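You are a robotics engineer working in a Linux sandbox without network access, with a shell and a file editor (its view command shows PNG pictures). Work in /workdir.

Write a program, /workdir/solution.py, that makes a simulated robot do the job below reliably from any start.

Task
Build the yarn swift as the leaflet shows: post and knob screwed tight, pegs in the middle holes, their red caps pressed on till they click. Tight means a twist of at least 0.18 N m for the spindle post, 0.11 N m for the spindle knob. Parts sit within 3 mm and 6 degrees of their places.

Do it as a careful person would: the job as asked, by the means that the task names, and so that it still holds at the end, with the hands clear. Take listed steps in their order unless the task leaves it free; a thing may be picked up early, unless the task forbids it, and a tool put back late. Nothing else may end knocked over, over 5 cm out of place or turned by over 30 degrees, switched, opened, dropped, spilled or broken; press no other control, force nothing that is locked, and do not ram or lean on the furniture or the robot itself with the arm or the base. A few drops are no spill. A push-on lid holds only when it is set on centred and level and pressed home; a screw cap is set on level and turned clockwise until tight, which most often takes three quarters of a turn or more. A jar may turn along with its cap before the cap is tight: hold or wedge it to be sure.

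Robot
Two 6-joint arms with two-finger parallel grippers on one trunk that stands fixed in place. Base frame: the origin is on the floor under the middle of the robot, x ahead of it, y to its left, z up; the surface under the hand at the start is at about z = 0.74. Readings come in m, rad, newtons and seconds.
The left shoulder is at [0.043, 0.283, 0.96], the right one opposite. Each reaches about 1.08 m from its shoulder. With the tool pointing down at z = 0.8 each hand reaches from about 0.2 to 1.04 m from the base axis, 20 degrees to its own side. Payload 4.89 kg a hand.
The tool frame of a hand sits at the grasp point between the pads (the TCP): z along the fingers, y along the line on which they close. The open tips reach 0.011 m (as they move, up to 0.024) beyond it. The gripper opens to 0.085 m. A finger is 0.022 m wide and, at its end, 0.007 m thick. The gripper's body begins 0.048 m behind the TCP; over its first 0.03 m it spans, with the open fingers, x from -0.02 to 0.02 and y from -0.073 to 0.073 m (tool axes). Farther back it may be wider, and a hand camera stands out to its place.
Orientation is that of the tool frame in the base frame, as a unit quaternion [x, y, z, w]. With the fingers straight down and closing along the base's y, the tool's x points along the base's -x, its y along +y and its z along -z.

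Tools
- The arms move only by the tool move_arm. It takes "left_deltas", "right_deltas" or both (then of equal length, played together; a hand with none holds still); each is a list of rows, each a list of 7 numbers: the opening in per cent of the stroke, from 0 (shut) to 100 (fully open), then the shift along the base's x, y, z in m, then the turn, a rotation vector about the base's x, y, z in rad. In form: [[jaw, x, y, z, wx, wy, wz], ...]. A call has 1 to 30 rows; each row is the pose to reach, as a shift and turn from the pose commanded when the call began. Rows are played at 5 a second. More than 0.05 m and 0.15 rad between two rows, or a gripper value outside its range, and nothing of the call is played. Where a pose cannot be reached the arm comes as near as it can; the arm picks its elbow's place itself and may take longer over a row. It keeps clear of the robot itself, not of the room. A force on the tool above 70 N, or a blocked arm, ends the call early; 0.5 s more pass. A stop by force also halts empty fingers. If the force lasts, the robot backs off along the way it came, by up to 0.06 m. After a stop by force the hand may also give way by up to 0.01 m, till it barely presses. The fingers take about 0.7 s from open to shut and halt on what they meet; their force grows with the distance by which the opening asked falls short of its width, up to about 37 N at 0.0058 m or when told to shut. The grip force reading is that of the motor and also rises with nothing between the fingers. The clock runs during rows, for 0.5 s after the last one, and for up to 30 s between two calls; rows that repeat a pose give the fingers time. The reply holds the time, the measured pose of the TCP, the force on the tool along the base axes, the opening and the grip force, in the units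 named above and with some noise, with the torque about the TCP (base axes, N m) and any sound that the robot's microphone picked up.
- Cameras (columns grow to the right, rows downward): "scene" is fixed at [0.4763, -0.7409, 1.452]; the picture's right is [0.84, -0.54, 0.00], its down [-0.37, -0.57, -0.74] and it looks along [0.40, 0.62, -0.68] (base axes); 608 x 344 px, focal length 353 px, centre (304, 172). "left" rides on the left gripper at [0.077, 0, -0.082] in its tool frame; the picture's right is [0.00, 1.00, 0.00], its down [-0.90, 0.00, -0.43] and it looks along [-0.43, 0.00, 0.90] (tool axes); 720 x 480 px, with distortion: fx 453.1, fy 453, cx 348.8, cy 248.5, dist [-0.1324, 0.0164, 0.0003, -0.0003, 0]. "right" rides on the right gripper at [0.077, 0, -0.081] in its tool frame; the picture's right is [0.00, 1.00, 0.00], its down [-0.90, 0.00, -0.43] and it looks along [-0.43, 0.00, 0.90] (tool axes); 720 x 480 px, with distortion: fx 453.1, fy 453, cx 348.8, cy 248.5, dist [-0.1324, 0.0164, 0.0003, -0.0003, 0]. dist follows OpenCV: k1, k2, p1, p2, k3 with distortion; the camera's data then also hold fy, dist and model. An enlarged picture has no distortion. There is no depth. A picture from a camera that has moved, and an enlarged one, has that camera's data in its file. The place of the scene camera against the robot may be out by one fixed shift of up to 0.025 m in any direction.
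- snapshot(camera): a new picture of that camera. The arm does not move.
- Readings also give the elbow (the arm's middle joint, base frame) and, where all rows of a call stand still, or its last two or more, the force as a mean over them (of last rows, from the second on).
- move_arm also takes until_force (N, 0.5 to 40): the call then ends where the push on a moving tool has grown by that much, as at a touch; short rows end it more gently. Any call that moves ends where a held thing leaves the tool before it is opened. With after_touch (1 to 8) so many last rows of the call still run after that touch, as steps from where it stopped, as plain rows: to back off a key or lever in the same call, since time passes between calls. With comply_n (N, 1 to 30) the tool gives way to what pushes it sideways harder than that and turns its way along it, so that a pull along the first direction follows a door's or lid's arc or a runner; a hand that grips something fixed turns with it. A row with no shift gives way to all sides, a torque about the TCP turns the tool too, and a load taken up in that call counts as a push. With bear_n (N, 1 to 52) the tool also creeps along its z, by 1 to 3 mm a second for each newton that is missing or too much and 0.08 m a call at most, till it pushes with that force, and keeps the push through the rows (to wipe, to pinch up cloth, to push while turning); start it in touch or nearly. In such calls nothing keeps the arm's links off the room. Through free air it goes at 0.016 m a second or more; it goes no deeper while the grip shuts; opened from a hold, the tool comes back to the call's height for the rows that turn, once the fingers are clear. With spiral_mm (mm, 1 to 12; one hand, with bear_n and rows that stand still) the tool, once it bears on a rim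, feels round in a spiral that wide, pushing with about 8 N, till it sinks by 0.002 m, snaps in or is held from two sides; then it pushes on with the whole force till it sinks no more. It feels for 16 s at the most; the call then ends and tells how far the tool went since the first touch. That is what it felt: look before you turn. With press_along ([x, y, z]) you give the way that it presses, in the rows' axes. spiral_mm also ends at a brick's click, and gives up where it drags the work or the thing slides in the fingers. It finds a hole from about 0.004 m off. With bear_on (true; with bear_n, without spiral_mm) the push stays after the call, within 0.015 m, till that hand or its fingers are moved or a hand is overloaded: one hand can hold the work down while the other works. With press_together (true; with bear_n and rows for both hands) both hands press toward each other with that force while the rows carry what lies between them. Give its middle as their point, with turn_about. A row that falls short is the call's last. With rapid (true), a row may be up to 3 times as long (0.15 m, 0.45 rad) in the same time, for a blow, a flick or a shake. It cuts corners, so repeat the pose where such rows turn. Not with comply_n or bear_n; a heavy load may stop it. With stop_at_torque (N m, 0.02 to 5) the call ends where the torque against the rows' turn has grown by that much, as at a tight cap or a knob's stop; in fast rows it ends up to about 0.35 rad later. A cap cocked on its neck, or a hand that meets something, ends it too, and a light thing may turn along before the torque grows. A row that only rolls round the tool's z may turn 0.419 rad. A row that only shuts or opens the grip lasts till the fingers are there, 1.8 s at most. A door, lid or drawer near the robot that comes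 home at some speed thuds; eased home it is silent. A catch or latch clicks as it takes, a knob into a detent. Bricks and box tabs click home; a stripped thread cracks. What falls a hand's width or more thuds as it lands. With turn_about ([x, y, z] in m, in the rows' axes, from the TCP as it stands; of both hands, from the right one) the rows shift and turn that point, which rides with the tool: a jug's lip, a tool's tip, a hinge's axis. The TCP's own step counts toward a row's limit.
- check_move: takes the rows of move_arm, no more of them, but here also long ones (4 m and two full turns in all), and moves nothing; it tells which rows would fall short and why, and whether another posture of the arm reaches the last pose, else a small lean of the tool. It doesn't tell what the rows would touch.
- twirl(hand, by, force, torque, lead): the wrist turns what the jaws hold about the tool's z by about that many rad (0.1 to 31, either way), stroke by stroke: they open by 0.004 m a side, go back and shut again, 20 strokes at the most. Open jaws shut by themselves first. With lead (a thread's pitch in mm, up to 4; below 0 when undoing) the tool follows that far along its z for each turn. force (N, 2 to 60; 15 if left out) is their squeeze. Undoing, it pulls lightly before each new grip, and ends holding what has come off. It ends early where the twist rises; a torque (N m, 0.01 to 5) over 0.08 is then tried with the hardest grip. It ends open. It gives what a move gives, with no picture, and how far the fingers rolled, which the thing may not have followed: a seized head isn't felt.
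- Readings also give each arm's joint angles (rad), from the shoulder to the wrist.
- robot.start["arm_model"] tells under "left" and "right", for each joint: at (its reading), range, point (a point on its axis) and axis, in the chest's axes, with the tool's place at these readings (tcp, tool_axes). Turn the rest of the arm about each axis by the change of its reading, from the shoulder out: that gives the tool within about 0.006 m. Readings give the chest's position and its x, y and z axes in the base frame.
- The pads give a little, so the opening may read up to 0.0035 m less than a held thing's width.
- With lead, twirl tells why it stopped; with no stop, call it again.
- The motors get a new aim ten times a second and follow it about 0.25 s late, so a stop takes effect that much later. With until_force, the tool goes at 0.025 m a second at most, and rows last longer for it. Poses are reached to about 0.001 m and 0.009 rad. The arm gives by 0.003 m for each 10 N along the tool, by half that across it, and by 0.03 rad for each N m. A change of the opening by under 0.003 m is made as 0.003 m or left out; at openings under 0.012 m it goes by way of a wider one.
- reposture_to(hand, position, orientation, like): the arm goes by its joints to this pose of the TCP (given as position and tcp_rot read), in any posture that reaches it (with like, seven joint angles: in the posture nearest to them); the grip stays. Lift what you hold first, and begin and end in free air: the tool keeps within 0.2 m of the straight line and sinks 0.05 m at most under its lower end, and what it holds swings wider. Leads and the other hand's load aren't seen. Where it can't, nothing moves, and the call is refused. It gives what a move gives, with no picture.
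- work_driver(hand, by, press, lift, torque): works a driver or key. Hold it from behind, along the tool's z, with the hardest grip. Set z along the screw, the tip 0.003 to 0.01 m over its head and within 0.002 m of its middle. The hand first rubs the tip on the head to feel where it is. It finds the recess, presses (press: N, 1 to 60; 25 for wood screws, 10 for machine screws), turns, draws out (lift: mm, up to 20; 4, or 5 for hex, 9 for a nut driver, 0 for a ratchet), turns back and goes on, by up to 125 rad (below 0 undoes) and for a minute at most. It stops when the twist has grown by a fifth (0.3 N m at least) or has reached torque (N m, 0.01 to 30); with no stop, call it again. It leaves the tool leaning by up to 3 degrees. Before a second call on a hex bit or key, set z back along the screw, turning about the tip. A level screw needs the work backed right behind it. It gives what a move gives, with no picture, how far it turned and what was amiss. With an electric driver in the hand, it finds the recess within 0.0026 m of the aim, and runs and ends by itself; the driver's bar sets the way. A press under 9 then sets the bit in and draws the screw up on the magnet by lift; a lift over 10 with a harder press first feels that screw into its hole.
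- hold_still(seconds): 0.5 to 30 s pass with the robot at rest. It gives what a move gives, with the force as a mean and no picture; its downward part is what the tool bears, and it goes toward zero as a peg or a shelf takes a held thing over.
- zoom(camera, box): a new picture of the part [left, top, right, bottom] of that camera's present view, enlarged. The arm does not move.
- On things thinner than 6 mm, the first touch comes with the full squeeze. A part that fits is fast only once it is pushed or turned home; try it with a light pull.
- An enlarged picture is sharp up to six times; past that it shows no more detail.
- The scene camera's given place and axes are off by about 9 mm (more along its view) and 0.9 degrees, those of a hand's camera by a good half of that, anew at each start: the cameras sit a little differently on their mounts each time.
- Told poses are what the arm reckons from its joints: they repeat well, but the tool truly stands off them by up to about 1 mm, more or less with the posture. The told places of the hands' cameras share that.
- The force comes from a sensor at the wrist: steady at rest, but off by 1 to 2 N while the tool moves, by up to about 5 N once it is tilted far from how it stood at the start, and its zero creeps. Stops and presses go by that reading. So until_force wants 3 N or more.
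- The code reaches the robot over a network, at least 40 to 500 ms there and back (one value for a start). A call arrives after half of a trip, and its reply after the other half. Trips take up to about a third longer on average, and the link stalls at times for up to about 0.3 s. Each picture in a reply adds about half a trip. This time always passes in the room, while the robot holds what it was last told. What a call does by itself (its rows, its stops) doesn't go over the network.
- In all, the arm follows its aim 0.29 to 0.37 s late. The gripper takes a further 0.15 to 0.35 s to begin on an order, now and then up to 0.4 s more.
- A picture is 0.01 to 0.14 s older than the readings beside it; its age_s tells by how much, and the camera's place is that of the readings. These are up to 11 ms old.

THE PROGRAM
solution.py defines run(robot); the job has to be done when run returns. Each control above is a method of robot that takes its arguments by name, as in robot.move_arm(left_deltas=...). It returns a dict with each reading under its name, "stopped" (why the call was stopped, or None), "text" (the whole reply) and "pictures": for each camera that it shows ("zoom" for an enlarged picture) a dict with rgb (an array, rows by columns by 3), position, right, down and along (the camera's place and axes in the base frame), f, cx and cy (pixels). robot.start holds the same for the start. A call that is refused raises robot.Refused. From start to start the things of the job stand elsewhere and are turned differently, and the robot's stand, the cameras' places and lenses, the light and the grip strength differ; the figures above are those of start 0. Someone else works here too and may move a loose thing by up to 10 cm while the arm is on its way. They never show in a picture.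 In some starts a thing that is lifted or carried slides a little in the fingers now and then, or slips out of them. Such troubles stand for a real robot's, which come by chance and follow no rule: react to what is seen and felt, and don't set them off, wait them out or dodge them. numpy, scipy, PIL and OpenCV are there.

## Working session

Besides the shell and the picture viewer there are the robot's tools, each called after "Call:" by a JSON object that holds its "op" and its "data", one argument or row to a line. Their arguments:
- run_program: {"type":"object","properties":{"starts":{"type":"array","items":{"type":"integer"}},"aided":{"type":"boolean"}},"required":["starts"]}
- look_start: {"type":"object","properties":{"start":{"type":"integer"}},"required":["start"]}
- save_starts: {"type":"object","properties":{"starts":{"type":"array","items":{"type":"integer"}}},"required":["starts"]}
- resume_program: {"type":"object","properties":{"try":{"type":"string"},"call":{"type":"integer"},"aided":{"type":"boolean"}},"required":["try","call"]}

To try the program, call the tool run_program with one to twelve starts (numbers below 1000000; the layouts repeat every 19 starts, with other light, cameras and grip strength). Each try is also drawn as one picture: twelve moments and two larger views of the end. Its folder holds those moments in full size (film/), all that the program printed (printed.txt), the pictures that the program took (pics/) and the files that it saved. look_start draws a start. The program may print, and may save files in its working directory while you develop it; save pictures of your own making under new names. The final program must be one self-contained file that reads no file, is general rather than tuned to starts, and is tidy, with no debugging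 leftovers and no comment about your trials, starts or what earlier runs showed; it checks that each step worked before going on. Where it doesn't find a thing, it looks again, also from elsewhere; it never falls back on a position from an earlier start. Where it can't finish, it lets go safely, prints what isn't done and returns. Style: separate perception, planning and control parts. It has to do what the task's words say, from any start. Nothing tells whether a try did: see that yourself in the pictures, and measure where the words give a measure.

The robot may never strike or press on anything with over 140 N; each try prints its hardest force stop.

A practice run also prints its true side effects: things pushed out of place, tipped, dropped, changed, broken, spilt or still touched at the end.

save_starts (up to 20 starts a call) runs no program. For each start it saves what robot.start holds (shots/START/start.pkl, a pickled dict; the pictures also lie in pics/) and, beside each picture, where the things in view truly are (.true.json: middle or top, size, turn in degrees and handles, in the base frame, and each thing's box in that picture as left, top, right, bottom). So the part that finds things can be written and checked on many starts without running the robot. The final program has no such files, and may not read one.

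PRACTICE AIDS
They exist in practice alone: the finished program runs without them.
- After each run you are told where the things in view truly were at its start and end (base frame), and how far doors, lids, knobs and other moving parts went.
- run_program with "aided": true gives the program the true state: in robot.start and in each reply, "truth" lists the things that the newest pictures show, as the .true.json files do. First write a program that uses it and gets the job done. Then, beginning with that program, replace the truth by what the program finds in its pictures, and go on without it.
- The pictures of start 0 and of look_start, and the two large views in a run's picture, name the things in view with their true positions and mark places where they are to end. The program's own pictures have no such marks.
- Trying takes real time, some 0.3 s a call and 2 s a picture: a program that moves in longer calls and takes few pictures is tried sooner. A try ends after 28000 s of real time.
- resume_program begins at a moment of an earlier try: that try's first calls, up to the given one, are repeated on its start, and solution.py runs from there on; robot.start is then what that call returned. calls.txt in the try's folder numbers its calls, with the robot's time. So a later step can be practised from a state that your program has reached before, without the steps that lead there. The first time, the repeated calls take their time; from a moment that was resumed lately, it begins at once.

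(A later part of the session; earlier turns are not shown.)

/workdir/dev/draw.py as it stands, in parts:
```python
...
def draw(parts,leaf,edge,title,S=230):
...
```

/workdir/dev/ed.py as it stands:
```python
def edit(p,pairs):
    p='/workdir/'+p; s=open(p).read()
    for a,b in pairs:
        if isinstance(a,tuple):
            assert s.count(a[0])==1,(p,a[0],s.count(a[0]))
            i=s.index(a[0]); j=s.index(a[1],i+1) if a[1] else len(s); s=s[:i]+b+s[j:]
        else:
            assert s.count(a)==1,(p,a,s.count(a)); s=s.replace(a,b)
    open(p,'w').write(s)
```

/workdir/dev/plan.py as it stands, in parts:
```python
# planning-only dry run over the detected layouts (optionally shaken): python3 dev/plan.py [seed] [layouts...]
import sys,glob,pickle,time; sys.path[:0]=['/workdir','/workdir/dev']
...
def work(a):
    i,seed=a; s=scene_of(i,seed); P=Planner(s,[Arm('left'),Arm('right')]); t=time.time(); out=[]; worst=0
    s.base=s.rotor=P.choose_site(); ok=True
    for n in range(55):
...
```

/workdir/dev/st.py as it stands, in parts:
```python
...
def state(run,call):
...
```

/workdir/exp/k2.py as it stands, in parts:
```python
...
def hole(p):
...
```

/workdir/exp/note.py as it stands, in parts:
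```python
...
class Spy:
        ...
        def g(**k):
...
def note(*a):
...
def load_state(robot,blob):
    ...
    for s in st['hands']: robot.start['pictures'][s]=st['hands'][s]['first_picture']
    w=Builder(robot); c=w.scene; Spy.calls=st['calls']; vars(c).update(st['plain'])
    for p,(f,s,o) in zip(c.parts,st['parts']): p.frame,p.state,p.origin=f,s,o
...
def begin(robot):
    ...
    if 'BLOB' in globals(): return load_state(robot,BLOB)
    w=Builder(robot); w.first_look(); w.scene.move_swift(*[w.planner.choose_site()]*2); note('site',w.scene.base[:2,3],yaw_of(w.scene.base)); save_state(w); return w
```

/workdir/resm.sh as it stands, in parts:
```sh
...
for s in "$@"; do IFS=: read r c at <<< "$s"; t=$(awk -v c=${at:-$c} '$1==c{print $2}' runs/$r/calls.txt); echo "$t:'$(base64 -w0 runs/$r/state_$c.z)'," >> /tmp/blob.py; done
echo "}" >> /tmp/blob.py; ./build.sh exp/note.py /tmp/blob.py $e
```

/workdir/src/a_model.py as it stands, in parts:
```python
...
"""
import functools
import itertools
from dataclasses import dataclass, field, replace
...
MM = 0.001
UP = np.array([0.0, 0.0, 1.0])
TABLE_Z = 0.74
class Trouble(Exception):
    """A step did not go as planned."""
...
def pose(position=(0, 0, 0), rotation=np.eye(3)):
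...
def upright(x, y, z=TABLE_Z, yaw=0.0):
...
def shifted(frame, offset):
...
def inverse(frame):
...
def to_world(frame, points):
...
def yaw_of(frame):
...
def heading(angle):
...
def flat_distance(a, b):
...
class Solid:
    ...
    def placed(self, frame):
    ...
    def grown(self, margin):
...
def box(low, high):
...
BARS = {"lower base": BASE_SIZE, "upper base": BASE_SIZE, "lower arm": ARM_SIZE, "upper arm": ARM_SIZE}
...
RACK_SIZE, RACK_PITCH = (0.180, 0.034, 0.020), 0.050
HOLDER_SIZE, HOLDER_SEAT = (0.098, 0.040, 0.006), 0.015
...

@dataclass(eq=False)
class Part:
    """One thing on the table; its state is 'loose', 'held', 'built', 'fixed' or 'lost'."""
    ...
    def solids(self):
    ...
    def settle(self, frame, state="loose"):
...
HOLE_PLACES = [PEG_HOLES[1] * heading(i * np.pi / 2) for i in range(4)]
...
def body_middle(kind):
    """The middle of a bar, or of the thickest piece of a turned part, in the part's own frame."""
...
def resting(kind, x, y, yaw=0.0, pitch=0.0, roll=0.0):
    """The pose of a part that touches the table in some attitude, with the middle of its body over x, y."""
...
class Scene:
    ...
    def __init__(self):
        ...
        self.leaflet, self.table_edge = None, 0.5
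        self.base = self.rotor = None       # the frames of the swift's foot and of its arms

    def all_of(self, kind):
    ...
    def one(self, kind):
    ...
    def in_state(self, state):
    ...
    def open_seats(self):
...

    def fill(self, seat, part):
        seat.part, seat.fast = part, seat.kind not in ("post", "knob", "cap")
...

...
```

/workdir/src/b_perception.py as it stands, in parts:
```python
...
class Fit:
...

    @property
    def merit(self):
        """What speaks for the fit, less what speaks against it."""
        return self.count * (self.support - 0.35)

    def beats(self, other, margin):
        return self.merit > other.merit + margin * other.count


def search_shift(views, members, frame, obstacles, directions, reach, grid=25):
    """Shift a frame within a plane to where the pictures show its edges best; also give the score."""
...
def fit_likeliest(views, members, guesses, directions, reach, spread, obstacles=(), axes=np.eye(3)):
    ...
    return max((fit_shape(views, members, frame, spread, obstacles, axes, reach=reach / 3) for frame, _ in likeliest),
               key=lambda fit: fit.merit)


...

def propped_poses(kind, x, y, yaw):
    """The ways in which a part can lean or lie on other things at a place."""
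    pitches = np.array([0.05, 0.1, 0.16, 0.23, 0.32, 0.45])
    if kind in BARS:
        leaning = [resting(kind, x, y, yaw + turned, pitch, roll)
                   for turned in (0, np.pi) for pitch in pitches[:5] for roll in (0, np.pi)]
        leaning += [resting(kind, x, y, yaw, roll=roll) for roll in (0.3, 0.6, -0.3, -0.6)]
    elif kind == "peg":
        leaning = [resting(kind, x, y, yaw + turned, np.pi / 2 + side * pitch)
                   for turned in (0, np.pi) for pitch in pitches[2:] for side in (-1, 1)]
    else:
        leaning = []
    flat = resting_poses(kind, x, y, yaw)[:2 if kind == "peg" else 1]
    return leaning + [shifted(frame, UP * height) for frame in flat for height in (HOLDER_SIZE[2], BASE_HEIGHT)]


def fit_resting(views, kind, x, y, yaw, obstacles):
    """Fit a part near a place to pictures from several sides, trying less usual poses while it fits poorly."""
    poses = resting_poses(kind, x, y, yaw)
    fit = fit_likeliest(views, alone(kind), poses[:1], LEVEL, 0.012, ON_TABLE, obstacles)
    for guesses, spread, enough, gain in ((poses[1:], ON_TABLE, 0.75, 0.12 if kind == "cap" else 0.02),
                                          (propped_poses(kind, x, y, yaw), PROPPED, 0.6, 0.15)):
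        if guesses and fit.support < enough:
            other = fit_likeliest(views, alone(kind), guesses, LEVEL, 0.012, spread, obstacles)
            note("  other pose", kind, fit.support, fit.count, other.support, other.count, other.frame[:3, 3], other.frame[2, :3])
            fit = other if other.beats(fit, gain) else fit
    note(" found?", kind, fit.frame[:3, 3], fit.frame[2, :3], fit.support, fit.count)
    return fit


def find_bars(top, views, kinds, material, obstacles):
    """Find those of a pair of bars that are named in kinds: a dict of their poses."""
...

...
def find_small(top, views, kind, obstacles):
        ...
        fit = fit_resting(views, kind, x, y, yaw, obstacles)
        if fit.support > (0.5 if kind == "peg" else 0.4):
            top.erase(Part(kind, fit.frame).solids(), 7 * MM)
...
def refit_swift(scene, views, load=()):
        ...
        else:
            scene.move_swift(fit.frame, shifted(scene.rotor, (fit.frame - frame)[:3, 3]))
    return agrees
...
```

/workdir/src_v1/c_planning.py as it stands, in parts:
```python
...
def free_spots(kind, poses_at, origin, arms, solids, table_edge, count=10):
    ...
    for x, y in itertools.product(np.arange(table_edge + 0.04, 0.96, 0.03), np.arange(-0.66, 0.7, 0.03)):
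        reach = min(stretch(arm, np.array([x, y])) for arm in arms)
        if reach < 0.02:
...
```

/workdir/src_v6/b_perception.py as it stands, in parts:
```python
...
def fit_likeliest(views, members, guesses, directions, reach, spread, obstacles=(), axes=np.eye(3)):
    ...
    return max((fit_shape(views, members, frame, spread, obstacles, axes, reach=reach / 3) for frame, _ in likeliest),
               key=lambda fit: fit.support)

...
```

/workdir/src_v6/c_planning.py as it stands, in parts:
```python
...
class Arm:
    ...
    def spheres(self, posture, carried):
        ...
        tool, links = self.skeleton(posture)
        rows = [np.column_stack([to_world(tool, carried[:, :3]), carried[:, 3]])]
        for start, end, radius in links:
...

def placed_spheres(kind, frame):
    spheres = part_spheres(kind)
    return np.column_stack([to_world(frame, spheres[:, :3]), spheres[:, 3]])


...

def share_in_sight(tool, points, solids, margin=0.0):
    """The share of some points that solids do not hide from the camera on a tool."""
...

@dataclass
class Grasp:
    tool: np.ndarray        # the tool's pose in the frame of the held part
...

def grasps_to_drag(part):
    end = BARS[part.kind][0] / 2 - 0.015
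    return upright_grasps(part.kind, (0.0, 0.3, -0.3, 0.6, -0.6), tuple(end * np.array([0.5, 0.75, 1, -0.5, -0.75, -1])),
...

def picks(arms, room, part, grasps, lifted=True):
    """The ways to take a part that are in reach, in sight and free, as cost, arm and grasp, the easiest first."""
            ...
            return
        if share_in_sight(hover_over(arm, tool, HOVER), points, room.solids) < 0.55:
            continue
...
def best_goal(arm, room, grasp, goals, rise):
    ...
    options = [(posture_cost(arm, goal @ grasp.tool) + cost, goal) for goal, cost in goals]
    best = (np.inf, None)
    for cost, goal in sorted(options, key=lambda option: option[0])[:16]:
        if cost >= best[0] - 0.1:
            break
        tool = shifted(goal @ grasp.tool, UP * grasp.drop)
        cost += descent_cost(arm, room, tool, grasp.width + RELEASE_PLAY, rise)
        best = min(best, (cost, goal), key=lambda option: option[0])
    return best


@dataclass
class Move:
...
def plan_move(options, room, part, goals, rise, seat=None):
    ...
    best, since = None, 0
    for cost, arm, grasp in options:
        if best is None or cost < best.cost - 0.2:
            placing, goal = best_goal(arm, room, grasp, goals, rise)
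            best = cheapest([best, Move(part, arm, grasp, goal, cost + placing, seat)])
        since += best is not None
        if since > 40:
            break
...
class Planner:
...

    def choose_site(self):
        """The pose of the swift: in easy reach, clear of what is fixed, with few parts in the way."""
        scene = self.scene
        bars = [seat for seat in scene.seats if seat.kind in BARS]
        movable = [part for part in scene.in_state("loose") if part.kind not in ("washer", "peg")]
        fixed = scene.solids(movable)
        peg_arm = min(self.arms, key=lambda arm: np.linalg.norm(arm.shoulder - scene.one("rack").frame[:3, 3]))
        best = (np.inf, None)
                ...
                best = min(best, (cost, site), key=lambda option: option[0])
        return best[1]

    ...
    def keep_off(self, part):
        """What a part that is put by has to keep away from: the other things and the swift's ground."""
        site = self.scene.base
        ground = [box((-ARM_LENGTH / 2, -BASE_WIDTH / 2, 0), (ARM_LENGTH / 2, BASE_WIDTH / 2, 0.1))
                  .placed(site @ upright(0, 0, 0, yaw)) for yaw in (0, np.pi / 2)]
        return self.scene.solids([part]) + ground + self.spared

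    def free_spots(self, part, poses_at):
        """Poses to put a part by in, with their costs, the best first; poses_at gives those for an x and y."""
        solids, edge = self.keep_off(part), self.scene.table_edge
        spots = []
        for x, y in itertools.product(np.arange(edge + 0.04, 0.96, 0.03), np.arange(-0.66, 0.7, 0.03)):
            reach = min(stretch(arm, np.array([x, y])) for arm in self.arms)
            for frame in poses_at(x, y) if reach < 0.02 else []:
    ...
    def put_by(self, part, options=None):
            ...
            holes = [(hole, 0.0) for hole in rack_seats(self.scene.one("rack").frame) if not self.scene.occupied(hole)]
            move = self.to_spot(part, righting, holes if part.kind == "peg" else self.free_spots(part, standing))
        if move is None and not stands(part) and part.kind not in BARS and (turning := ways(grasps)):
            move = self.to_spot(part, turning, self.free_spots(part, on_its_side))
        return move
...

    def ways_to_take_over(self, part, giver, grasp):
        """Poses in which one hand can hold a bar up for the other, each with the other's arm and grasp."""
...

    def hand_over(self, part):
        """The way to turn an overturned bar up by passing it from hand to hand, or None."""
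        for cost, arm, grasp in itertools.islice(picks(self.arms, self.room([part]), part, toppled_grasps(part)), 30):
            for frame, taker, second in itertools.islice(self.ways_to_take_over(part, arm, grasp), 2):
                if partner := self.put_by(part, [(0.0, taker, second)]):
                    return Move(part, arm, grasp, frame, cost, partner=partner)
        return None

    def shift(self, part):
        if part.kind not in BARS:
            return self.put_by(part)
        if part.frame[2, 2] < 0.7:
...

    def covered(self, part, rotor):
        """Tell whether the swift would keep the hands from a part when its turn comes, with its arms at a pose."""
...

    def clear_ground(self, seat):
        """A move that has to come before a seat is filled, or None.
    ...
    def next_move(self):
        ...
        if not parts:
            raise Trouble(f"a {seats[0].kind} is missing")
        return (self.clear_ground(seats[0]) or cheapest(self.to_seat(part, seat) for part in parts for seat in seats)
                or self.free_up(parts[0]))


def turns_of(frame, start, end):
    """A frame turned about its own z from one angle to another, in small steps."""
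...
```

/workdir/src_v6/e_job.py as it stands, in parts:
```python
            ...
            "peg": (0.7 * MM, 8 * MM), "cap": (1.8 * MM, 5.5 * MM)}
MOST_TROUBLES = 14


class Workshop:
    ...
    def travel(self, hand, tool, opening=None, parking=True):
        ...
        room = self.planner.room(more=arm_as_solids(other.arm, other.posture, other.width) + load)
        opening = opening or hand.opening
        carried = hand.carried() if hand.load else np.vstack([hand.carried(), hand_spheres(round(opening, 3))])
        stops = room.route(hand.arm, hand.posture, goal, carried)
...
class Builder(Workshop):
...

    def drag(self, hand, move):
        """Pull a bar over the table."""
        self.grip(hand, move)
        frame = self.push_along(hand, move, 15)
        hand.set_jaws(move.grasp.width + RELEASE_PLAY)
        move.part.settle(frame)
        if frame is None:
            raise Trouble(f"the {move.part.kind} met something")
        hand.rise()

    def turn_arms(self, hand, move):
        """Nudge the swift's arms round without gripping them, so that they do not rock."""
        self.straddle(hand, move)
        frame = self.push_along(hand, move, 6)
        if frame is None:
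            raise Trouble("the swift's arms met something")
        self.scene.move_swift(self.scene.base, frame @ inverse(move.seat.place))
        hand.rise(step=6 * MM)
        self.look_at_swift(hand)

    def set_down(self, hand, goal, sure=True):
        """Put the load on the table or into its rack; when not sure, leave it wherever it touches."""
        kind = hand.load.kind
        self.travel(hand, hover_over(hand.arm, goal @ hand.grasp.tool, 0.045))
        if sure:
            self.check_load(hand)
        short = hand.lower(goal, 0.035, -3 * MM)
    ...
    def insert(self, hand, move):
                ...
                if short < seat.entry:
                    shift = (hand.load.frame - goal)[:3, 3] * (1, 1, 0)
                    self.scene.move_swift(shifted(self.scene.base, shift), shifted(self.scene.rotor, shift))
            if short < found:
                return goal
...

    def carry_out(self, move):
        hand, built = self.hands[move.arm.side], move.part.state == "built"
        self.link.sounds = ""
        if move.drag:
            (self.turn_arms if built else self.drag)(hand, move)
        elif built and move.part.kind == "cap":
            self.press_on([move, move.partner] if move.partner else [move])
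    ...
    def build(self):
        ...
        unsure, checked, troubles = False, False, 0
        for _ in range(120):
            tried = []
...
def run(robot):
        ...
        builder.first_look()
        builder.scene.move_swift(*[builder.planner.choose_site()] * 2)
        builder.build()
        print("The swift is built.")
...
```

```bash
cd /workdir && python3 - <<'E'
exec(open('dev/ed.py').read())
edit('src/a_model.py',[
("import functools\n","import copy\nimport functools\n"),
("""        self.base = self.rotor = None       # the frames of the swift's foot and of its arms
""","""        self.site = None                    # where the swift is to stand
        self.base = self.rotor = None       # the frames of its foot and of its arms
"""),
("""    def fill(self, seat, part):""","""    def shift_swift(self, offset):
        self.move_swift(shifted(self.base, offset), shifted(self.rotor, offset))

    def fill(self, seat, part):"""),
])
edit('src/b_perception.py',[
("""    @property
    def merit(self):
        \"\"\"What speaks for the fit, less what speaks against it.\"\"\"
        return self.count * (self.support - 0.35)

    def beats(self, other, margin):
        return self.merit > other.merit + margin * other.count
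""","""    def beats(self, other, margin):
        \"\"\"Tell whether this fit is better than another, and not just because less of it is in view.\"\"\"
        return (self.support > other.support + margin
                and self.count * (self.support - 0.3) > other.count * (other.support - 0.3))
"""),
("key=lambda fit: fit.merit)","key=lambda fit: fit.support)"),
(("def propped_poses","def find_bars"),'''def propped_poses(kind, x, y, yaw):
    """The ways in which a part can lean or lie on other things at a place."""
    flat, leaning = resting_poses(kind, x, y, yaw)[:4 if kind in BARS else 2 if kind == "peg" else 1], []
    if kind in BARS:
        leaning = [resting(kind, x, y, yaw, side * pitch, roll * np.pi / 2)
                   for side in (-1, 1) for pitch in (0.07, 0.14, 0.22, 0.32) for roll in range(4)]
        leaning += [resting(kind, x, y, yaw, roll=roll) for roll in (0.3, 0.6, -0.3, -0.6)]
    elif kind == "peg":
        leaning = [resting(kind, x, y, yaw + turned, np.pi / 2 + side * pitch)
                   for turned in (0, np.pi) for pitch in (0.16, 0.23, 0.32, 0.45) for side in (-1, 1)]
    return leaning + [shifted(frame, UP * height) for frame in flat for height in (HOLDER_SIZE[2], RACK_SIZE[2])]


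def fit_resting(views, kind, x, y, yaw, obstacles):
    """Fit a part near a place to pictures from several sides, trying less usual poses while it fits poorly.

    A cap is too round to tell its attitude from afar.
    """
    poses = resting_poses(kind, x, y, yaw)
    fit = fit_likeliest(views, alone(kind), poses[:1], LEVEL, 0.012, ON_TABLE, obstacles)
    for guesses, spread, enough, gain in ((poses[1:], ON_TABLE, 0.5 if kind == "cap" else 0.75, 0.03),
                                          (propped_poses(kind, x, y, yaw), PROPPED, 0.6, 0.13)):
        if guesses and fit.support < enough:
            other = fit_likeliest(views, alone(kind), guesses, LEVEL, 0.018 if kind in BARS else 0.012, spread, obstacles)
            note("  other pose", kind, fit.support, fit.count, other.support, other.count, other.frame[:3, 3], other.frame[2, :3])
            fit = other if other.beats(fit, gain) else fit
    note(" found?", kind, fit.frame[:3, 3], fit.frame[2, :3], fit.support, fit.count)
    return fit


'''),
("""        if fit.support > (0.5 if kind == "peg" else 0.4):""","""        if (fit.support > 0.5 and fit.count > 120) if kind == "peg" else (fit.support > 0.4 and fit.count > 30):"""),
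("""            scene.move_swift(fit.frame, shifted(scene.rotor, (fit.frame - frame)[:3, 3]))""","""            scene.move_swift(fit.frame, shifted(scene.rotor, (fit.frame - frame)[:3, 3]))"""),
])
edit('src/c_planning.py',[
("""def grasps_to_drag(part):
""",'''def grasps_to_tow(part):
    """Grasps by which a part of the swift pulls all of it along; the post is taken by the tip of its spindle."""
    if part.kind != "post":
        return upright_grasps(part.kind, TILTS, BAR_OFFSETS if part.kind in BARS else (0.0,))
    return [Grasp(twin @ pinch(UP * 0.082, 0, tilt, 6 * MM, 0.077), 6 * MM, 0.022, 2 * abs(tilt))
            for tilt in TILTS for twin in twins(part.kind, np.eye(4))]


def pushes(part, direction):
    """Poses of the shut fingers just behind a part, from which they push it along a heading."""
    point = np.append(to_world(part.frame, body_middle(part.kind))[:2], TABLE_Z + 0.01)
    spheres, grasps = hand_spheres(0.0), []
    for yaw, tilt, aside in itertools.product((np.pi, np.pi / 2, -np.pi / 2), (0.0, 0.3, -0.3, 0.6, -0.6), (0, 1, -1)):
        tool = pinch(point + 7 * MM * aside * heading(direction + np.pi / 2), direction + yaw, tilt, 0.0, TABLE_Z + 2 * MM)
        while clearance(moved_spheres(spheres, tool), part.solids()) < 4 * MM:
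            tool = shifted(tool, -3 * MM * heading(direction))
        grasps.append(Grasp(inverse(part.frame) @ tool, 0.0, 0.0, 2 * abs(tilt) + abs(aside) + 0.3 * (yaw != np.pi)))
    return grasps


def grasps_to_drag(part):
'''),
("""        rows = [np.column_stack([to_world(tool, carried[:, :3]), carried[:, 3]])]""","""        rows = [moved_spheres(carried, tool)]"""),
("""def placed_spheres(kind, frame):
    spheres = part_spheres(kind)
    return np.column_stack([to_world(frame, spheres[:, :3]), spheres[:, 3]])
""","""def moved_spheres(spheres, frame):
    return np.column_stack([to_world(frame, spheres[:, :3]), spheres[:, 3]])


def placed_spheres(kind, frame):
    return moved_spheres(part_spheres(kind), frame)
"""),
("""def share_in_sight(""",'''def runs_into(spheres, offset, solids, margin):
    """Tell whether spheres that slide by an offset come nearer to solids than a margin, and than they were."""
    gaps = [clearance(spheres + np.append(offset * share, 0), solids) for share in np.linspace(0, 1, 12)]
    return min(gaps) < min(gaps[0] - 1.5 * MM, margin)


def share_in_sight('''),
("""    def choose_site(self):""",'''    def supposing(self, offset=np.zeros(3), angle=0.0):
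        """A planner for a copy of the scene in which the swift is shifted and its arms are turned."""
        scene = copy.deepcopy(self.scene)
        scene.move_swift(shifted(scene.base, offset), shifted(scene.rotor @ upright(0, 0, 0, angle), offset))
        return replace(self, scene=scene)

    def site_cost(self, site):
        """How hard it is for the hands to reach a swift that stands at a pose."""
        if seat_spheres(self.scene.seats[:2], site)[:, 0].min() < self.scene.table_edge + 0.01:
            return np.inf
        peg_arm = min(self.arms, key=lambda arm: np.linalg.norm(arm.shoulder - self.scene.one("rack").frame[:3, 3]))
        holes = sorted(to_world(site, HOLE_PLACES), key=lambda hole: -hole[1])
        return 12 * (sum(stretch(arm, site[:3, 3]) for arm in self.arms) + max(stretch(peg_arm, hole) for hole in holes)
                     + max(stretch(arm, hole, 0.84) for arm, hole in zip(np.repeat(self.arms, 2), holes)))

    def choose_site(self):'''),
(("""        peg_arm = min(self.arms, key=lambda arm: np.linalg.norm(arm.shoulder - scene.one("rack")""","""        return best[1]"""),
"""        best = (np.inf, None)
        for x, y, yaw in itertools.product(np.arange(0.11, 0.2, 0.015) + scene.table_edge, np.arange(-0.12, 0.11, 0.02),
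                                           np.radians([30, 45, 60, 120, 135, 150])):
            site = upright(x, y, yaw=yaw)
            cost = self.site_cost(site)
            if cost < best[0]:
                cost += 40 * (0.07 - clearance(seat_spheres(bars, site), fixed, 0.07))
                cost += 0.25 * sum(clearance(seat_spheres(bars[:2], site), part.solids()) < 0.025
                                   for part in movable if part.kind != "lower base")
                best = min(best, (cost, site), key=lambda option: option[0])
"""),
("""        site = self.scene.base
        ground = [box((-ARM_LENGTH / 2, -BASE_WIDTH / 2, 0), (ARM_LENGTH / 2, BASE_WIDTH / 2, 0.1))
                  .placed(site @ upright(0, 0, 0, yaw)) for yaw in (0, np.pi / 2)]
""","""        bar = box((-ARM_LENGTH / 2, -BASE_WIDTH / 2, 0), (ARM_LENGTH / 2, BASE_WIDTH / 2, 0.1))
        ground = [bar.placed(site @ upright(0, 0, 0, yaw))
                  for site in (self.scene.base, self.scene.site) for yaw in (0, np.pi / 2)]
"""),
("""    def ways_to_take_over(self""",'''    def nudge(self, part):
        """The shortest way to push a part with shut fingers to where there is room to take it, or None."""
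        room, spheres = self.room([part]), placed_spheres(part.kind, part.frame)
        axis = part.frame[:3, 0 if part.kind in BARS else 2]
        directions = np.arctan2(axis[1], axis[0]) + np.pi / 8 * np.array([0, 8, *range(1, 8), *range(9, 16)])
        for length, direction in itertools.product((0.04, 0.07, 0.11), directions):
            offset = length * heading(direction)
            there = Part(part.kind, shifted(part.frame, offset))
            if (any(runs_into(spheres, offset, [solid], 2 * MM) for solid in room.solids)
                    or (spheres[:, 0] + offset[0]).min() < self.scene.table_edge + 0.03
                    or not any(picks(self.arms, room, there, grasps_to_table(there)))):
                continue
            way = line_between(part.frame, shifted(there.frame, 0.012 * heading(direction)), 0.015)
            for cost, arm, grasp in itertools.islice(picks(self.arms, room, part, pushes(part, direction), lifted=False), 8):
                if self.free_way(arm, room, grasp, way):
                    return Move(part, arm, grasp, way[-1], cost, drag=way)
        return None

    def ways_to_take_over(self'''),
("""            for cost, arm, grasp in options:
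                tools = drag_tools(grasp, way)
                if (path_cost(arm, room, tools, grasp.width)
                        + descent_cost(arm, room, tools[-1], grasp.width + RELEASE_PLAY, HOVER) < np.inf):
                    return Move(part, arm, grasp, goal, cost, drag=way)
""","""            for cost, arm, grasp in options:
                if self.free_way(arm, room, grasp, way):
                    return Move(part, arm, grasp, goal, cost, drag=way)
"""),
(("    def covered(self, part, rotor):","    def clear_ground(self"),'''    def in_the_way(self, offset):
        """The things that the swift would meet on a shift over the table."""
        spheres = np.vstack([placed_spheres(part.kind, part.frame) for part in self.scene.in_state("built")])
        return [part for part in self.scene.in_state("loose") + self.scene.in_state("fixed")
                if runs_into(spheres, offset, part.solids(), 8 * MM)]

    def tow(self, offset):
        """A way to pull the whole swift over the table by the uppermost part that is fast on its axis, or None."""
        built = self.scene.in_state("built")
        seat = [seat for seat in self.scene.built(False) if seat.fast and seat.kind not in ("washer", "spacer")][-1]
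        spheres = np.vstack([placed_spheres(part.kind, part.frame) for part in built])
        if self.in_the_way(offset) or runs_into(spheres, offset, self.room(self.scene.parts).solids, 0.02):
            return None
        way = line_between(seat.part.frame, shifted(seat.part.frame, offset), 0.015)
        options = picks(self.arms, self.room([seat.part]), seat.part, grasps_to_tow(seat.part), lifted=False)
        for cost, arm, grasp in itertools.islice(options, 20):
            if self.free_way(arm, self.room(built), grasp, way):
                return Move(seat.part, arm, grasp, way[-1], cost, seat, way)
        return None

    def tows(self):
        """The ways to pull the swift aside with their offsets; short ones that keep it in reach come first."""
        offsets = [length * heading(i * np.pi / 8) for length in (0.045, 0.07, 0.10) for i in range(16)]
        costs = [self.site_cost(shifted(self.scene.base, offset)) + 10 * np.linalg.norm(offset) for offset in offsets]
        for cost, offset in sorted(zip(costs, offsets), key=lambda option: option[0]):
            if cost < np.inf and self.scene.built(False) and (move := self.tow(offset)):
                yield offset, move

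    def way_home(self):
        """A move toward getting a swift that stands aside back to its site, or None."""
        offset = (self.scene.site - self.scene.base)[:3, 3]
        if np.linalg.norm(offset) < 0.03 or not self.scene.built(False):
            return None
        home, met = self.supposing(offset), self.in_the_way(offset)
        for part, same in zip(self.scene.parts, home.scene.parts):
            if part.state == "loose" and (part in met or home.covered(same) and not self.covered(part)):
                return self.shift(part)
        return self.tow(offset)

    def covered(self, part, rotor=None):
        """Tell whether the swift would keep the hands from a part when its turn comes, with its arms at a pose."""
        rotor = self.scene.rotor if rotor is None else rotor
        coming = self.built_before(self.seat_for(part), rotor)
        room = self.room([part] + [seat.part for seat in self.scene.built(True)], coming + self.arms_at(rotor))
        return not any(picks(self.arms, room, part, grasps_to_table(part)))

    def would_free(self, part, **change):
        """Tell whether a part could be moved after a shift of the swift or a turn of its arms."""
        then = self.supposing(**change)
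        same = then.scene.parts[self.scene.parts.index(part)]
        return bool(then.shift(same) or then.to_seat(same, then.seat_for(same)))

    def ways_to_free(self, part):
        """Moves that make a part handier, the simplest first; None stands for one that cannot be made."""
        yield self.shift(part)
        for angle in (0.4, -0.4, 0.75, -0.75) if self.scene.built(True) else ():
            if self.would_free(part, angle=angle):
                yield self.spin(angle)
        spheres = placed_spheres(part.kind, part.frame)
        gaps = [(clearance(spheres, other.solids(), 0.1), other) for other in self.scene.in_state("loose")
                if other is not part and other.kind != "washer" and not (other.kind == "peg" and stands(other))]
        near = [pair for pair in sorted(gaps, key=lambda pair: pair[0]) if pair[0] < 0.1]
        for gap, other in near:
            yield replace(self, spared=[solid.grown(gap) for solid in part.solids()]).shift(other)
        swift = [solid for other in self.scene.in_state("built") for solid in other.solids()]
        tows = list(self.tows()) if clearance(spheres, swift, 0.1) < 0.1 else []
        for angle in (0.0, 0.6, -0.6) if self.scene.built(True) else (0.0,):
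            yield from (move for offset, move in tows if self.would_free(part, offset=offset, angle=angle))
        yield self.nudge(part)
        yield from (self.nudge(other) for gap, other in near if gap < 0.02)

    def free_up(self, part):
        if move := next(filter(None, self.ways_to_free(part)), None):
            return move
        raise Trouble(f"there is no way to take the {part.kind}")

    def uncover(self, kind):
        """The move that pulls the swift aside from whatever leans on it or lies under it."""
        if flat_distance(self.scene.base, self.scene.site) < 0.03:
            for offset, move in self.tows():
                if np.linalg.norm(offset) > 0.06:
                    return move
        raise Trouble(f"a {kind} is missing")

'''),
("""            raise Trouble(f"a {seats[0].kind} is missing")
        return (self.clear_ground(seats[0]) or cheapest(self.to_seat(part, seat) for part in parts for seat in seats)
                or self.free_up(parts[0]))
""","""            return self.uncover(seats[0].kind)
        return (self.clear_ground(seats[0]) or cheapest(self.to_seat(part, seat) for part in parts for seat in seats)
                or self.way_home() or self.free_up(parts[0]))
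"""),
("""def turns_of(frame, start, end):""",'''def free_way(arm, room, grasp, way):
    """Tell whether a hand can take a part along a way over the table and leave it at the end."""
    tools = drag_tools(grasp, way)
    return (path_cost(arm, room, tools, grasp.width)
            + descent_cost(arm, room, tools[-1], min(grasp.opening, grasp.width + RELEASE_PLAY), HOVER) < np.inf)


def turns_of(frame, start, end):'''),
])
s=open('src/c_planning.py').read().replace('self.free_way(','free_way('); open('src/c_planning.py','w').write(s)
edit('src/e_job.py',[
("        opening = opening or hand.opening\n","        opening = hand.opening if opening is None else opening\n"),
(("    def drag(self, hand, move):","    def turn_arms"),'''    def drag(self, hand, move):
        """Pull a bar or the whole swift over the table."""
        self.grip(hand, move)
        start = hand.tool
        frame = self.push_along(hand, move, 12)
        hand.set_jaws(move.grasp.width + RELEASE_PLAY)
        if move.seat is None:
            move.part.settle(frame)
        else:
            self.scene.shift_swift((hand.tool - start)[:3, 3] * (1, 1, 0))
        if frame is None:
            raise Trouble(f"the {move.part.kind} met something")
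        hand.rise(step=6 * MM)
        if move.seat is not None:
            self.survey()

    def nudge(self, hand, move):
        """Push a part over the table with shut fingers, and look where it has gone."""
        self.straddle(hand, move)
        self.push_along(hand, move, 6)
        move.part.settle(None)
        hand.slide(shifted(hand.aim, 0.1 * (move.drag[0] - move.goal)[:3, 3]))
        hand.rise(step=6 * MM)
        self.survey()

'''),
("""                    shift = (hand.load.frame - goal)[:3, 3] * (1, 1, 0)
                    self.scene.move_swift(shifted(self.scene.base, shift), shifted(self.scene.rotor, shift))
""","""                    self.scene.shift_swift((hand.load.frame - goal)[:3, 3] * (1, 1, 0))
"""),
("""        if move.drag:
            (self.turn_arms if built else self.drag)(hand, move)
""","""        if move.drag and built and move.seat.turns:
            self.turn_arms(hand, move)
        elif move.drag:
            (self.drag if move.grasp.width else self.nudge)(hand, move)
"""),
("        for _ in range(120):","        for _ in range(MOST_STEPS):"),
("MOST_TROUBLES = 14\n","MOST_STEPS, MOST_TROUBLES = 90, 14\n"),
("""        builder.scene.move_swift(*[builder.planner.choose_site()] * 2)
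""","""        builder.choose_site()
"""),
("""    def carry_out(self, move):""","""    def choose_site(self):
        site = self.scene.site = self.planner.choose_site()
        self.scene.move_swift(site, site)

    def carry_out(self, move):"""),
])
edit('exp/note.py',[("w.scene.move_swift(*[w.planner.choose_site()]*2)","w.choose_site()"),
("vars(c).update(st['plain'])","vars(c).update(st['plain']); c.site=c.base if c.site is None else c.site")])
edit('dev/plan.py',[("s.base=s.rotor=P.choose_site()","s.site=s.base=s.rotor=P.choose_site()")])
edit('dev/topple.py',[("s.base=s.rotor=P.choose_site()","s.site=s.base=s.rotor=P.choose_site()")])
E
cat > dev/sim.py <<'E'
# planning-only continuation from a saved state: sim.py RUN:CALL ...
exec(open('/workdir/dev/sv.py').read())
from draw import draw
def play(P,limit=30,until=None):
    s=P.scene; out=[]
    for _ in range(limit):
        t=time.time()
        try: m=P.next_move()
        except Trouble as e: out.append('!!'+str(e)); return False,out
        if m is None: return True,out
        built=m.part.state=='built'; tl=lambda fr,g:round(float(np.arccos(np.clip(-(fr@g.tool)[2,2],-1,1))),1); dt=time.time()-t; dt=f' {dt:.0f}s' if dt>8 else ''
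        if m.drag and built and m.seat.turns: s.move_swift(s.base,m.goal@inverse(m.seat.place)); out.append('spin'+dt)
        elif m.drag and built: o=(m.goal-m.part.frame)[:3,3]; s.shift_swift(o); out.append(f'TOW({m.part.kind} {o[:2].round(2)}){dt}')
        elif built:
            m.seat.fast=True
            if m.partner: m.partner.seat.fast=True
            elif m.part.kind=='cap': out.append('SINGLE')
        elif m.seat:
            s.fill(m.seat,m.part); m.seat.fast=m.part.kind!='cap'
            if m.part is until: out.append('seat'+dt); return True,out
            if m.cost>3: out.append(f'({m.part.kind} {m.cost:.1f})')
        else:
            out.append(f'{m.part.kind} {("drag" if m.grasp.width else "NUDGE"+str((m.goal-m.part.frame)[:2,3].round(2))) if m.drag else "hand" if m.partner else "by"} {tl(m.part.frame,m.grasp)}>{tl(m.goal,m.grasp)}{dt}')
            m.part.frame=(m.partner or m).goal
    return False,out+['!!LOOP']
def job(spec):
    run,c=spec.split(':'); w=state(run,int(c)); t=time.time(); ok,out=play(w.planner)
    print(spec,ok,f'{time.time()-t:.0f}s',' | '.join(out),flush=True)
if __name__=='__main__' and 'sim.py' in sys.argv[0]:
    from multiprocessing import Pool
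    with Pool(2) as Q: Q.map(job,sys.argv[1:],1)
E
ls runs/048_start15/state* | sed 's/.*_//' | sort -n | tr '\n' ' '; grep TROUBLE runs/048_start15/log.txt | head -3; timeout 560 python3 dev/sim.py 048_start1:169 048_start7:646
```

```text
52.z 69.z 75.z 95.z 110.z 132.z 157.z 174.z 252.z 270.z 289.z 305.z 318.z 338.z 361.z 386.z 405.z 418.z 438.z 456.z 474.z 492.z 75 TROUBLE the cap could not be gripped
318 TROUBLE the lower arm left the left hand
418 TROUBLE there is no way to take the knob
048_start7:646 False 4s !!there is no way to take the peg
```

```bash
cd /workdir && cat > /tmp/t.py <<'E'
exec(open('/workdir/dev/sim.py').read())
w=state('048_start1',169); P=w.planner; s=P.scene; post=s.one('post'); knob=s.one('knob')
def T(name,f):
    t=time.time(); r=f(); print(name,f'{time.time()-t:.1f}s',r if not isinstance(r,Move) else (r.part.kind,r.cost,(r.goal-r.part.frame)[:2,3]),flush=True); return r
T('shift post',lambda:P.shift(post)); T('shift knob',lambda:P.shift(knob))
T('covered',lambda:P.covered(post))
T('tows',lambda:len(list(P.tows())))
T('would',lambda:P.would_free(post,offset=np.array([0,-.05,0])))
T('nudge',lambda:P.nudge(post)); T('nudge knob',lambda:P.nudge(knob))
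E
timeout 500 python3 /tmp/t.py
```

```text
shift post 0.2s None
shift knob 0.1s None
covered 0.1s True
tows 1.0s 17
would 0.2s False
nudge 0.2s ('post', np.float64(0.03645657285042677), array([-0.05, -0.  ]))
nudge knob 0.5s ('knob', np.float64(1.1413332697857181), array([-0.05,  0.01]))
```

```bash
cd /workdir && cat > /tmp/t.py <<'E'
exec(open('/workdir/dev/sim.py').read())
w=state('048_start1',169); P=w.planner; s=P.scene
for i in range(14):
    t=time.time(); print(play(P,1),[x.kind for x in s.open_seats()][:1],f'{time.time()-t:.0f}s',flush=True)
E
timeout 300 python3 /tmp/t.py
```

```text
(False, ['post NUDGE[-0.05 -0.  ] 0.0>0.0', '!!LOOP']) ['post'] 1s
(False, ['post by 0.8>0.8', '!!LOOP']) ['post'] 1s
(False, ['!!LOOP']) ['washer'] 0s
(False, ['!!LOOP']) ['spacer'] 7s
(False, ['!!LOOP']) ['lower arm'] 1s
(False, ['cap by 0.0>0.0', '!!LOOP']) ['lower arm'] 3s
(False, ['lower arm NUDGE[ 0.05 -0.  ] 0.0>0.0 260s', '!!LOOP']) ['lower arm'] 260s
```

```bash
cd /workdir && cat > /tmp/t.py <<'E'
exec(open('/workdir/dev/sim.py').read())
w=state('048_start1',169); P=w.planner; s=P.scene
for p in s.parts: print(p.kind,p.state,p.frame[:3,3],p.frame[2,:3],round(yaw_of(p.frame),2))
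play(P,6); p=s.one('lower arm')
import cProfile,pstats
pr=cProfile.Profile(); pr.enable(); t=time.time()
o=list(itertools.islice(picks(P.arms,P.room([p]),p,toppled_grasps(p)),30)); print(len(o),time.time()-t)
for cost,arm,g in o[:4]:
    t=time.time(); W=list(itertools.islice(P.ways_to_take_over(p,arm,g),2)); print(arm.side,cost,len(W),time.time()-t,flush=True)
    for f,tk,sec in W[:1]:
        t=time.time(); print(' put',P.put_by(p,[(0.,tk,sec)]) is not None,time.time()-t,flush=True)
pr.disable(); pstats.Stats(pr).sort_stats('cumtime').print_stats(12)
E
timeout 500 python3 /tmp/t.py 2>&1 | cut -c1-150
```

```text
lower base built [ 0.73 -0.1   0.74] [0. 0. 1.] 1.05
upper base built [ 0.73 -0.1   0.74] [0. 0. 1.] 2.62
post loose [0.83 0.16 0.75] [-1. -0.  0.] -3.14
washer loose [0.8  0.26 0.75] [0. 0. 1.] 0.0
spacer loose [0.92 0.02 0.74] [0. 0. 1.] 0.0
lower arm loose [0.93 0.45 0.76] [ 0.  0. -1.] 3.05
upper arm loose [ 0.82 -0.44  0.74] [0. 0. 1.] 0.24
washer loose [0.86 0.26 0.75] [0. 0. 1.] 0.0
knob loose [0.79 0.19 0.76] [-1.  0.  0.] 0.8
peg loose [ 0.75 -0.34  0.76] [0. 0. 1.] -0.0
peg loose [ 0.8  -0.34  0.76] [0. 0. 1.] -0.0
peg loose [ 0.85 -0.34  0.76] [0. 0. 1.] -0.0
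peg loose [ 0.9  -0.34  0.76] [0. 0. 1.] -0.0
cap loose [ 0.94 -0.17  0.75] [-1.  0.  0.] -2.38
cap loose [ 0.87 -0.24  0.75] [-1. -0.  0.] -2.98
cap loose [ 0.96 -0.1   0.74] [0. 0. 1.] 0.0
cap loose [ 0.66 -0.28  0.74] [0. 0. 1.] 0.0
rack fixed [ 0.83 -0.34  0.74] [0. 0. 1.] -0.0
holder fixed [0.83 0.26 0.74] [0. 0. 1.] 0.0
30 0.3033761978149414
left 0.5494656579091259 2 0.0490725040435791
 put False 5.324688911437988
left 0.5595982547011699 2 0.09828424453735352
 put False 5.180825233459473
left 0.7514623559461584 2 0.04312252998352051
 put False 4.8241496086120605
left 0.7661693556319478 2 0.08723282814025879
 put False 4.931491851806641
         11872093 function calls (11870893 primitive calls) in 20.835 seconds

   Ordered by: cumulative time
   List reduced from 231 to 12 due to restriction <12>

   ncalls  tottime  percall  cumtime  percall filename:lineno(function)
        4    0.001    0.000   20.261    5.065 /workdir/src/c_planning.py:651(put_by)
        4    0.002    0.001   12.799    3.200 /workdir/src/c_planning.py:642(to_spot)
      604    0.005    0.000   12.741    0.021 /workdir/src/c_planning.py:644(<genexpr>)
      600    0.028    0.000   12.737    0.021 /workdir/src/c_planning.py:611(handy_at)
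 1895/695    0.003    0.000   12.622    0.018 {built-in method builtins.any}
     1200    0.004    0.000   12.622    0.011 /workdir/src/c_planning.py:617(<genexpr>)
    17146    0.450    0.000   11.804    0.001 /workdir/src/c_planning.py:117(clearance)
     1231    0.088    0.000    9.124    0.007 /workdir/src/c_planning.py:472(picks)
     1230    0.009    0.000    9.066    0.007 /workdir/src/c_planning.py:464(descent_cost)
        4    0.023    0.006    7.360    1.840 /workdir/src/c_planning.py:627(free_spots)
     9951    0.156    0.000    7.216    0.001 /workdir/src/c_planning.py:149(gap)
    99152    1.263    0.000    5.718    0.000 /workdir/src/a_model.py:102(distance)
```

```bash
cd /workdir && python3 - <<'E'
exec(open('dev/ed.py').read())
edit('src/c_planning.py',[
("""    def free_spots(self, part, poses_at):
        \"\"\"Poses to put a part by in, with their costs, the best first; poses_at gives those for an x and y.\"\"\"
        solids, edge = self.keep_off(part), self.scene.table_edge
""","""    def free_spots(self, part, poses_at, options):
        \"\"\"Poses to put a part by in, with their costs, the best first; poses_at gives those for an x and y.\"\"\"
        solids, edge, arms = self.keep_off(part), self.scene.table_edge, {arm for _, arm, _ in options}
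"""),
("reach = min(stretch(arm, np.array([x, y])) for arm in self.arms)","reach = min(stretch(arm, np.array([x, y])) for arm in arms)"),
("self.free_spots(part, standing))","self.free_spots(part, standing, righting))"),
("self.free_spots(part, on_its_side))","self.free_spots(part, on_its_side, turning))"),
(("    def hand_over(self, part):","    def shift(self, part):"),'''    def hand_over(self, part):
        """The way to turn an overturned bar up by passing it from hand to hand, or None."""
        tried = []
        for cost, arm, grasp in itertools.islice(picks(self.arms, self.room([part]), part, toppled_grasps(part)), 30):
            for frame, taker, second in itertools.islice(self.ways_to_take_over(part, arm, grasp), 2):
                if (taker, id(second)) not in tried and (partner := self.put_by(part, [(0.0, taker, second)])):
                    return Move(part, arm, grasp, frame, cost, partner=partner)
                tried.append((taker, id(second)))
        return None

'''),
("""            there = Part(part.kind, shifted(part.frame, offset))
            if (any(runs_into(spheres, offset, [solid], 2 * MM) for solid in room.solids)
                    or (spheres[:, 0] + offset[0]).min() < self.scene.table_edge + 0.03
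                    or not any(picks(self.arms, room, there, grasps_to_table(there)))):
                continue
            way = line_between(part.frame, shifted(there.frame, 0.012 * heading(direction)), 0.015)
            for cost, arm, grasp in itertools.islice(picks(self.arms, room, part, pushes(part, direction), lifted=False), 8):
                if free_way(arm, room, grasp, way):
                    return Move(part, arm, grasp, way[-1], cost, drag=way)
        return None
""","""            if (any(runs_into(spheres, offset, [solid], 2 * MM) for solid in room.solids)
                    or (spheres[:, 0] + offset[0]).min() < self.scene.table_edge + 0.03):
                continue
            way = line_between(part.frame, shifted(part.frame, (length + 0.012) * heading(direction)), 0.015)
            options = itertools.islice(picks(self.arms, room, part, pushes(part, direction), lifted=False), 8)
            cost, arm, grasp = next((option for option in options if free_way(option[1], room, option[2], way)), [None] * 3)
            if grasp is not None and self.would_free(part, push=offset):
                return Move(part, arm, grasp, way[-1], cost, drag=way)
        return None
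"""),
(("    def would_free(self, part","    def ways_to_free"),'''    def would_free(self, part, push=np.zeros(3), **change):
        """Tell whether a part could be taken after a push, a shift of the swift or a turn of its arms."""
        then = self.supposing(**change)
        same = then.scene.parts[self.scene.parts.index(part)]
        same.frame = shifted(same.frame, push)
        return bool(then.to_seat(same, then.seat_for(same)) or then.shift(same))

'''),
])
s=open('src/c_planning.py').read().replace("@dataclass\nclass Grasp:","@dataclass(eq=False)\nclass Grasp:").replace("(taker, id(second))","(taker, second)"); open('src/c_planning.py','w').write(s)
E
timeout 560 python3 dev/sim.py 048_start1:169 048_start15:405 048_start15:338 048_start7:646
```

```text
048_start15:405 False 9s cap by 0.0>0.0 | !!there is no way to take the knob
048_start15:338 False 14s cap by 0.0>0.0 | !!there is no way to take the knob
048_start7:646 False 5s !!there is no way to take the peg
048_start1:169 True 65s post NUDGE[-0.05 -0.  ] 0.0>0.0 | post by 0.8>0.8 | cap by 0.0>0.0 | lower arm hand 0.6>0.6 | knob by 0.6>1.0 | cap by 0.0>0.0 | cap by 0.8>0.8 | cap by 0.7>0.9
```

```bash
cd /workdir && cat > /tmp/t.py <<'E'
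exec(open('/workdir/dev/sim.py').read())
w=state('048_start15',405); P=w.planner; s=P.scene; play(P,5); k=s.one('knob')
print(k.frame[:3,3],k.frame[2,:3],s.base[:3,3],s.table_edge)
for L in (.045,.07,.1):
  for i in range(16):
    o=L*heading(i*np.pi/8); c=P.site_cost(shifted(s.base,o)); print(o[:2],round(c,2),[p.kind for p in P.in_the_way(o)],P.tow(o) is not None,[P.would_free(k,offset=o,angle=a) for a in (0,.6,-.6)] if c<9 and not P.in_the_way(o) else '')
cv2.imwrite('/tmp/a.png',draw(s.parts,s.leaflet,s.table_edge,'')[...,::-1])
E
timeout 500 python3 /tmp/t.py 2>&1 | cut -c1-150
```

```text
[ 0.69 -0.05  0.76] [-1.  0.  0.] [ 0.73 -0.12  0.74] 0.5900000000000001
[0.04 0.  ] 1.37 ['knob'] False 
[0.04 0.02] 1.15 ['knob'] False 
[0.03 0.03] 0.79 ['knob'] False 
[0.02 0.04] 0.5 ['knob'] False 
[0.   0.04] 0.18 ['knob'] False 
[-0.02  0.04] inf ['knob'] False 
[-0.03  0.03] inf ['knob'] False 
[-0.04  0.02] inf ['knob'] False 
[-0.04  0.  ] inf ['knob'] False 
[-0.04 -0.02] inf [] False 
[-0.03 -0.03] inf [] False 
[-0.02 -0.04] inf [] False 
[-0.   -0.04] 0.73 [] False [True, False, False]
[ 0.02 -0.04] 1.01 [] False [False, False, False]
[ 0.03 -0.03] 1.21 [] False [False, False, False]
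[ 0.04 -0.02] 1.4 ['knob', 'cap'] False 
[0.07 0.  ] 2.15 ['knob', 'cap'] False 
[0.06 0.03] 1.81 ['knob'] False 
[0.05 0.05] 1.4 ['knob'] False 
[0.03 0.06] 0.94 ['knob'] False 
[0.   0.07] 0.43 ['knob'] False 
[-0.03  0.06] inf ['knob'] False 
[-0.05  0.05] inf ['knob'] False 
[-0.06  0.03] inf ['knob'] False 
[-0.07  0.  ] inf ['knob'] False 
[-0.06 -0.03] inf ['knob', 'cap'] False 
[-0.05 -0.05] inf ['cap'] False 
[-0.03 -0.06] inf ['cap'] False 
[-0.   -0.07] 1.09 ['cap'] False 
[ 0.03 -0.06] 1.52 ['cap'] False 
[ 0.05 -0.05] 1.9 ['cap'] False 
[ 0.06 -0.03] 2.18 ['knob', 'cap'] False 
[0.1 0. ] 3.08 ['knob', 'cap'] False 
[0.09 0.04] 2.73 ['knob'] False 
[0.07 0.07] 2.14 ['knob'] False 
[0.04 0.09] 1.48 ['knob'] False 
[0.  0.1] 0.77 ['knob'] False 
[-0.04  0.09] inf ['knob'] False 
[-0.07  0.07] inf ['knob'] False 
[-0.09  0.04] inf ['knob'] False 
[-0.1  0. ] inf ['knob'] False 
[-0.09 -0.04] inf ['knob', 'cap'] False 
[-0.07 -0.07] inf ['cap'] False 
[-0.04 -0.09] inf ['cap'] False 
[-0.  -0.1] 1.54 ['cap'] False 
[ 0.04 -0.09] 2.14 ['cap'] False 
[ 0.07 -0.07] 2.73 ['cap', 'cap'] False 
[ 0.09 -0.04] 3.13 ['knob', 'cap'] False 
```

View /tmp/a.png

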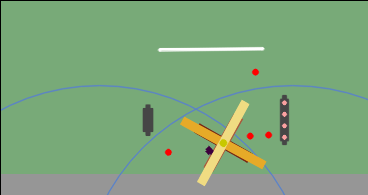

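```bash
cd /workdir && python3 - <<'E'
exec(open('dev/ed.py').read())
edit('src/c_planning.py',[
("""def picks(arms, room, part, grasps, lifted=True):""","""def picks(arms, room, part, grasps, lifted=True, in_sight=0.55):"""),
("points, room.solids) < 0.55:","points, room.solids) < in_sight:"),
("""    def site_cost(self, site):
        \"\"\"How hard it is for the hands to reach a swift that stands at a pose.\"\"\"
        if seat_spheres(self.scene.seats[:2], site)[:, 0].min() < self.scene.table_edge + 0.01:
""","""    def site_cost(self, site, overhang=-0.01):
        \"\"\"How hard it is for the hands to reach a swift at a pose; its foot may pass the table's edge by an overhang.\"\"\"
        if seat_spheres(self.scene.seats[:2], site)[:, 0].min() < self.scene.table_edge - overhang:
"""),
(("    def in_the_way(self, offset):","    def covered(self"),'''    def swift_spheres(self):
        return np.vstack([placed_spheres(part.kind, part.frame) for part in self.scene.in_state("built")])

    def in_the_way(self, offset):
        """The things that the swift would meet on a shift over the table."""
        spheres = self.swift_spheres()
        return [part for part in self.scene.in_state("loose") + self.scene.in_state("fixed")
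                if runs_into(spheres, offset, part.solids(), 8 * MM)]

    def tow(self, offset):
        """The next move for shifting the whole swift, or None: of a thing in its way, or of the swift itself.

        It is pulled by the uppermost part that is fast on its axis.
        """
        built, met = self.scene.in_state("built"), self.in_the_way(offset)
        if (any(part.state == "fixed" for part in met)
                or runs_into(self.swift_spheres(), offset, self.room(self.scene.parts).solids, 0.02)):
            return None
        if met:
            spared = [solid.placed(pose(offset)) for part in built for solid in part.solids()]
            moves = [replace(self, spared=spared).shift(part) for part in met]
            return moves[0] if all(moves) else None
        seat = [seat for seat in self.scene.built(False) if seat.fast and seat.kind not in ("washer", "spacer")][-1]
        way = line_between(seat.part.frame, shifted(seat.part.frame, offset), 0.015)
        options = picks(self.arms, self.room([seat.part]), seat.part, grasps_to_tow(seat.part), lifted=False, in_sight=0)
        for cost, arm, grasp in itertools.islice(options, 20):
            if free_way(arm, self.room(built), grasp, way):
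                return Move(seat.part, arm, grasp, way[-1], cost, seat, way)
        return None

    def offsets_aside(self, lengths):
        """Shifts of the swift; those that are short, meet nothing and keep it in reach come first."""
        offsets = [length * heading(i * np.pi / 8) for length in lengths for i in range(16) if self.scene.built(False)]
        costs = [self.site_cost(shifted(self.scene.base, offset), 0.03) + 10 * np.linalg.norm(offset)
                 + len(self.in_the_way(offset)) for offset in offsets]
        return [offsets[i] for i in np.argsort(costs) if costs[i] < np.inf]

    def way_home(self):
        """A move toward getting a swift that stands aside back to its site, or None."""
        offset = (self.scene.site - self.scene.base)[:3, 3]
        if np.linalg.norm(offset) < 0.03 or not self.scene.built(False):
            return None
        home = self.supposing(offset)
        for part, same in zip(self.scene.parts, home.scene.parts):
            if part.state == "loose" and home.covered(same) and not self.covered(part):
                return self.shift(part)
        return self.tow(offset)

'''),
(("""        swift = [solid for other in self.scene.in_state("built")""","        yield self.nudge(part)"),
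"""        if self.scene.built(False) and clearance(self.swift_spheres(), part.solids(), 0.1) < 0.1:
            for offset in self.offsets_aside((0.045, 0.07, 0.10)):
                if part not in self.in_the_way(offset) and any(self.would_free(part, offset=offset, angle=angle)
                                                               for angle in angles[::2] or [0.0]):
                    yield self.tow(offset)
"""),
("""        for angle in (0.4, -0.4, 0.75, -0.75) if self.scene.built(True) else ():
            if self.would_free(part, angle=angle):
""","""        angles = (0.0, 0.4, -0.75, -0.4, 0.75) if self.scene.built(True) else ()
        for angle in sorted(angles, key=abs)[1:]:
            if self.would_free(part, angle=angle):
"""),
("""        if flat_distance(self.scene.base, self.scene.site) < 0.03:
            for offset, move in self.tows():
                if np.linalg.norm(offset) > 0.06:
                    return move
""","""        at_home = flat_distance(self.scene.base, self.scene.site) < 0.03
        for offset in self.offsets_aside((0.07, 0.10)) if at_home else ():
            if move := self.tow(offset):
                return move
"""),
])
E
timeout 560 python3 dev/sim.py 048_start15:405 048_start15:338
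```

```text
048_start15:405 True 76s cap by 0.0>0.0 | TOW(post [-0.03 -0.03]) | knob by 0.6>0.6 | TOW(post [0.03 0.03]) | knob by 0.0>0.0 | knob by 0.6>1.0 | cap by 0.5>0.4
048_start15:338 True 78s cap by 0.0>0.0 | TOW(post [-0.03 -0.03]) | knob by 0.8>0.8 | TOW(post [0.03 0.03]) | knob by 0.0>0.0 | knob by 0.6>1.0 | cap by 0.5>0.4
```

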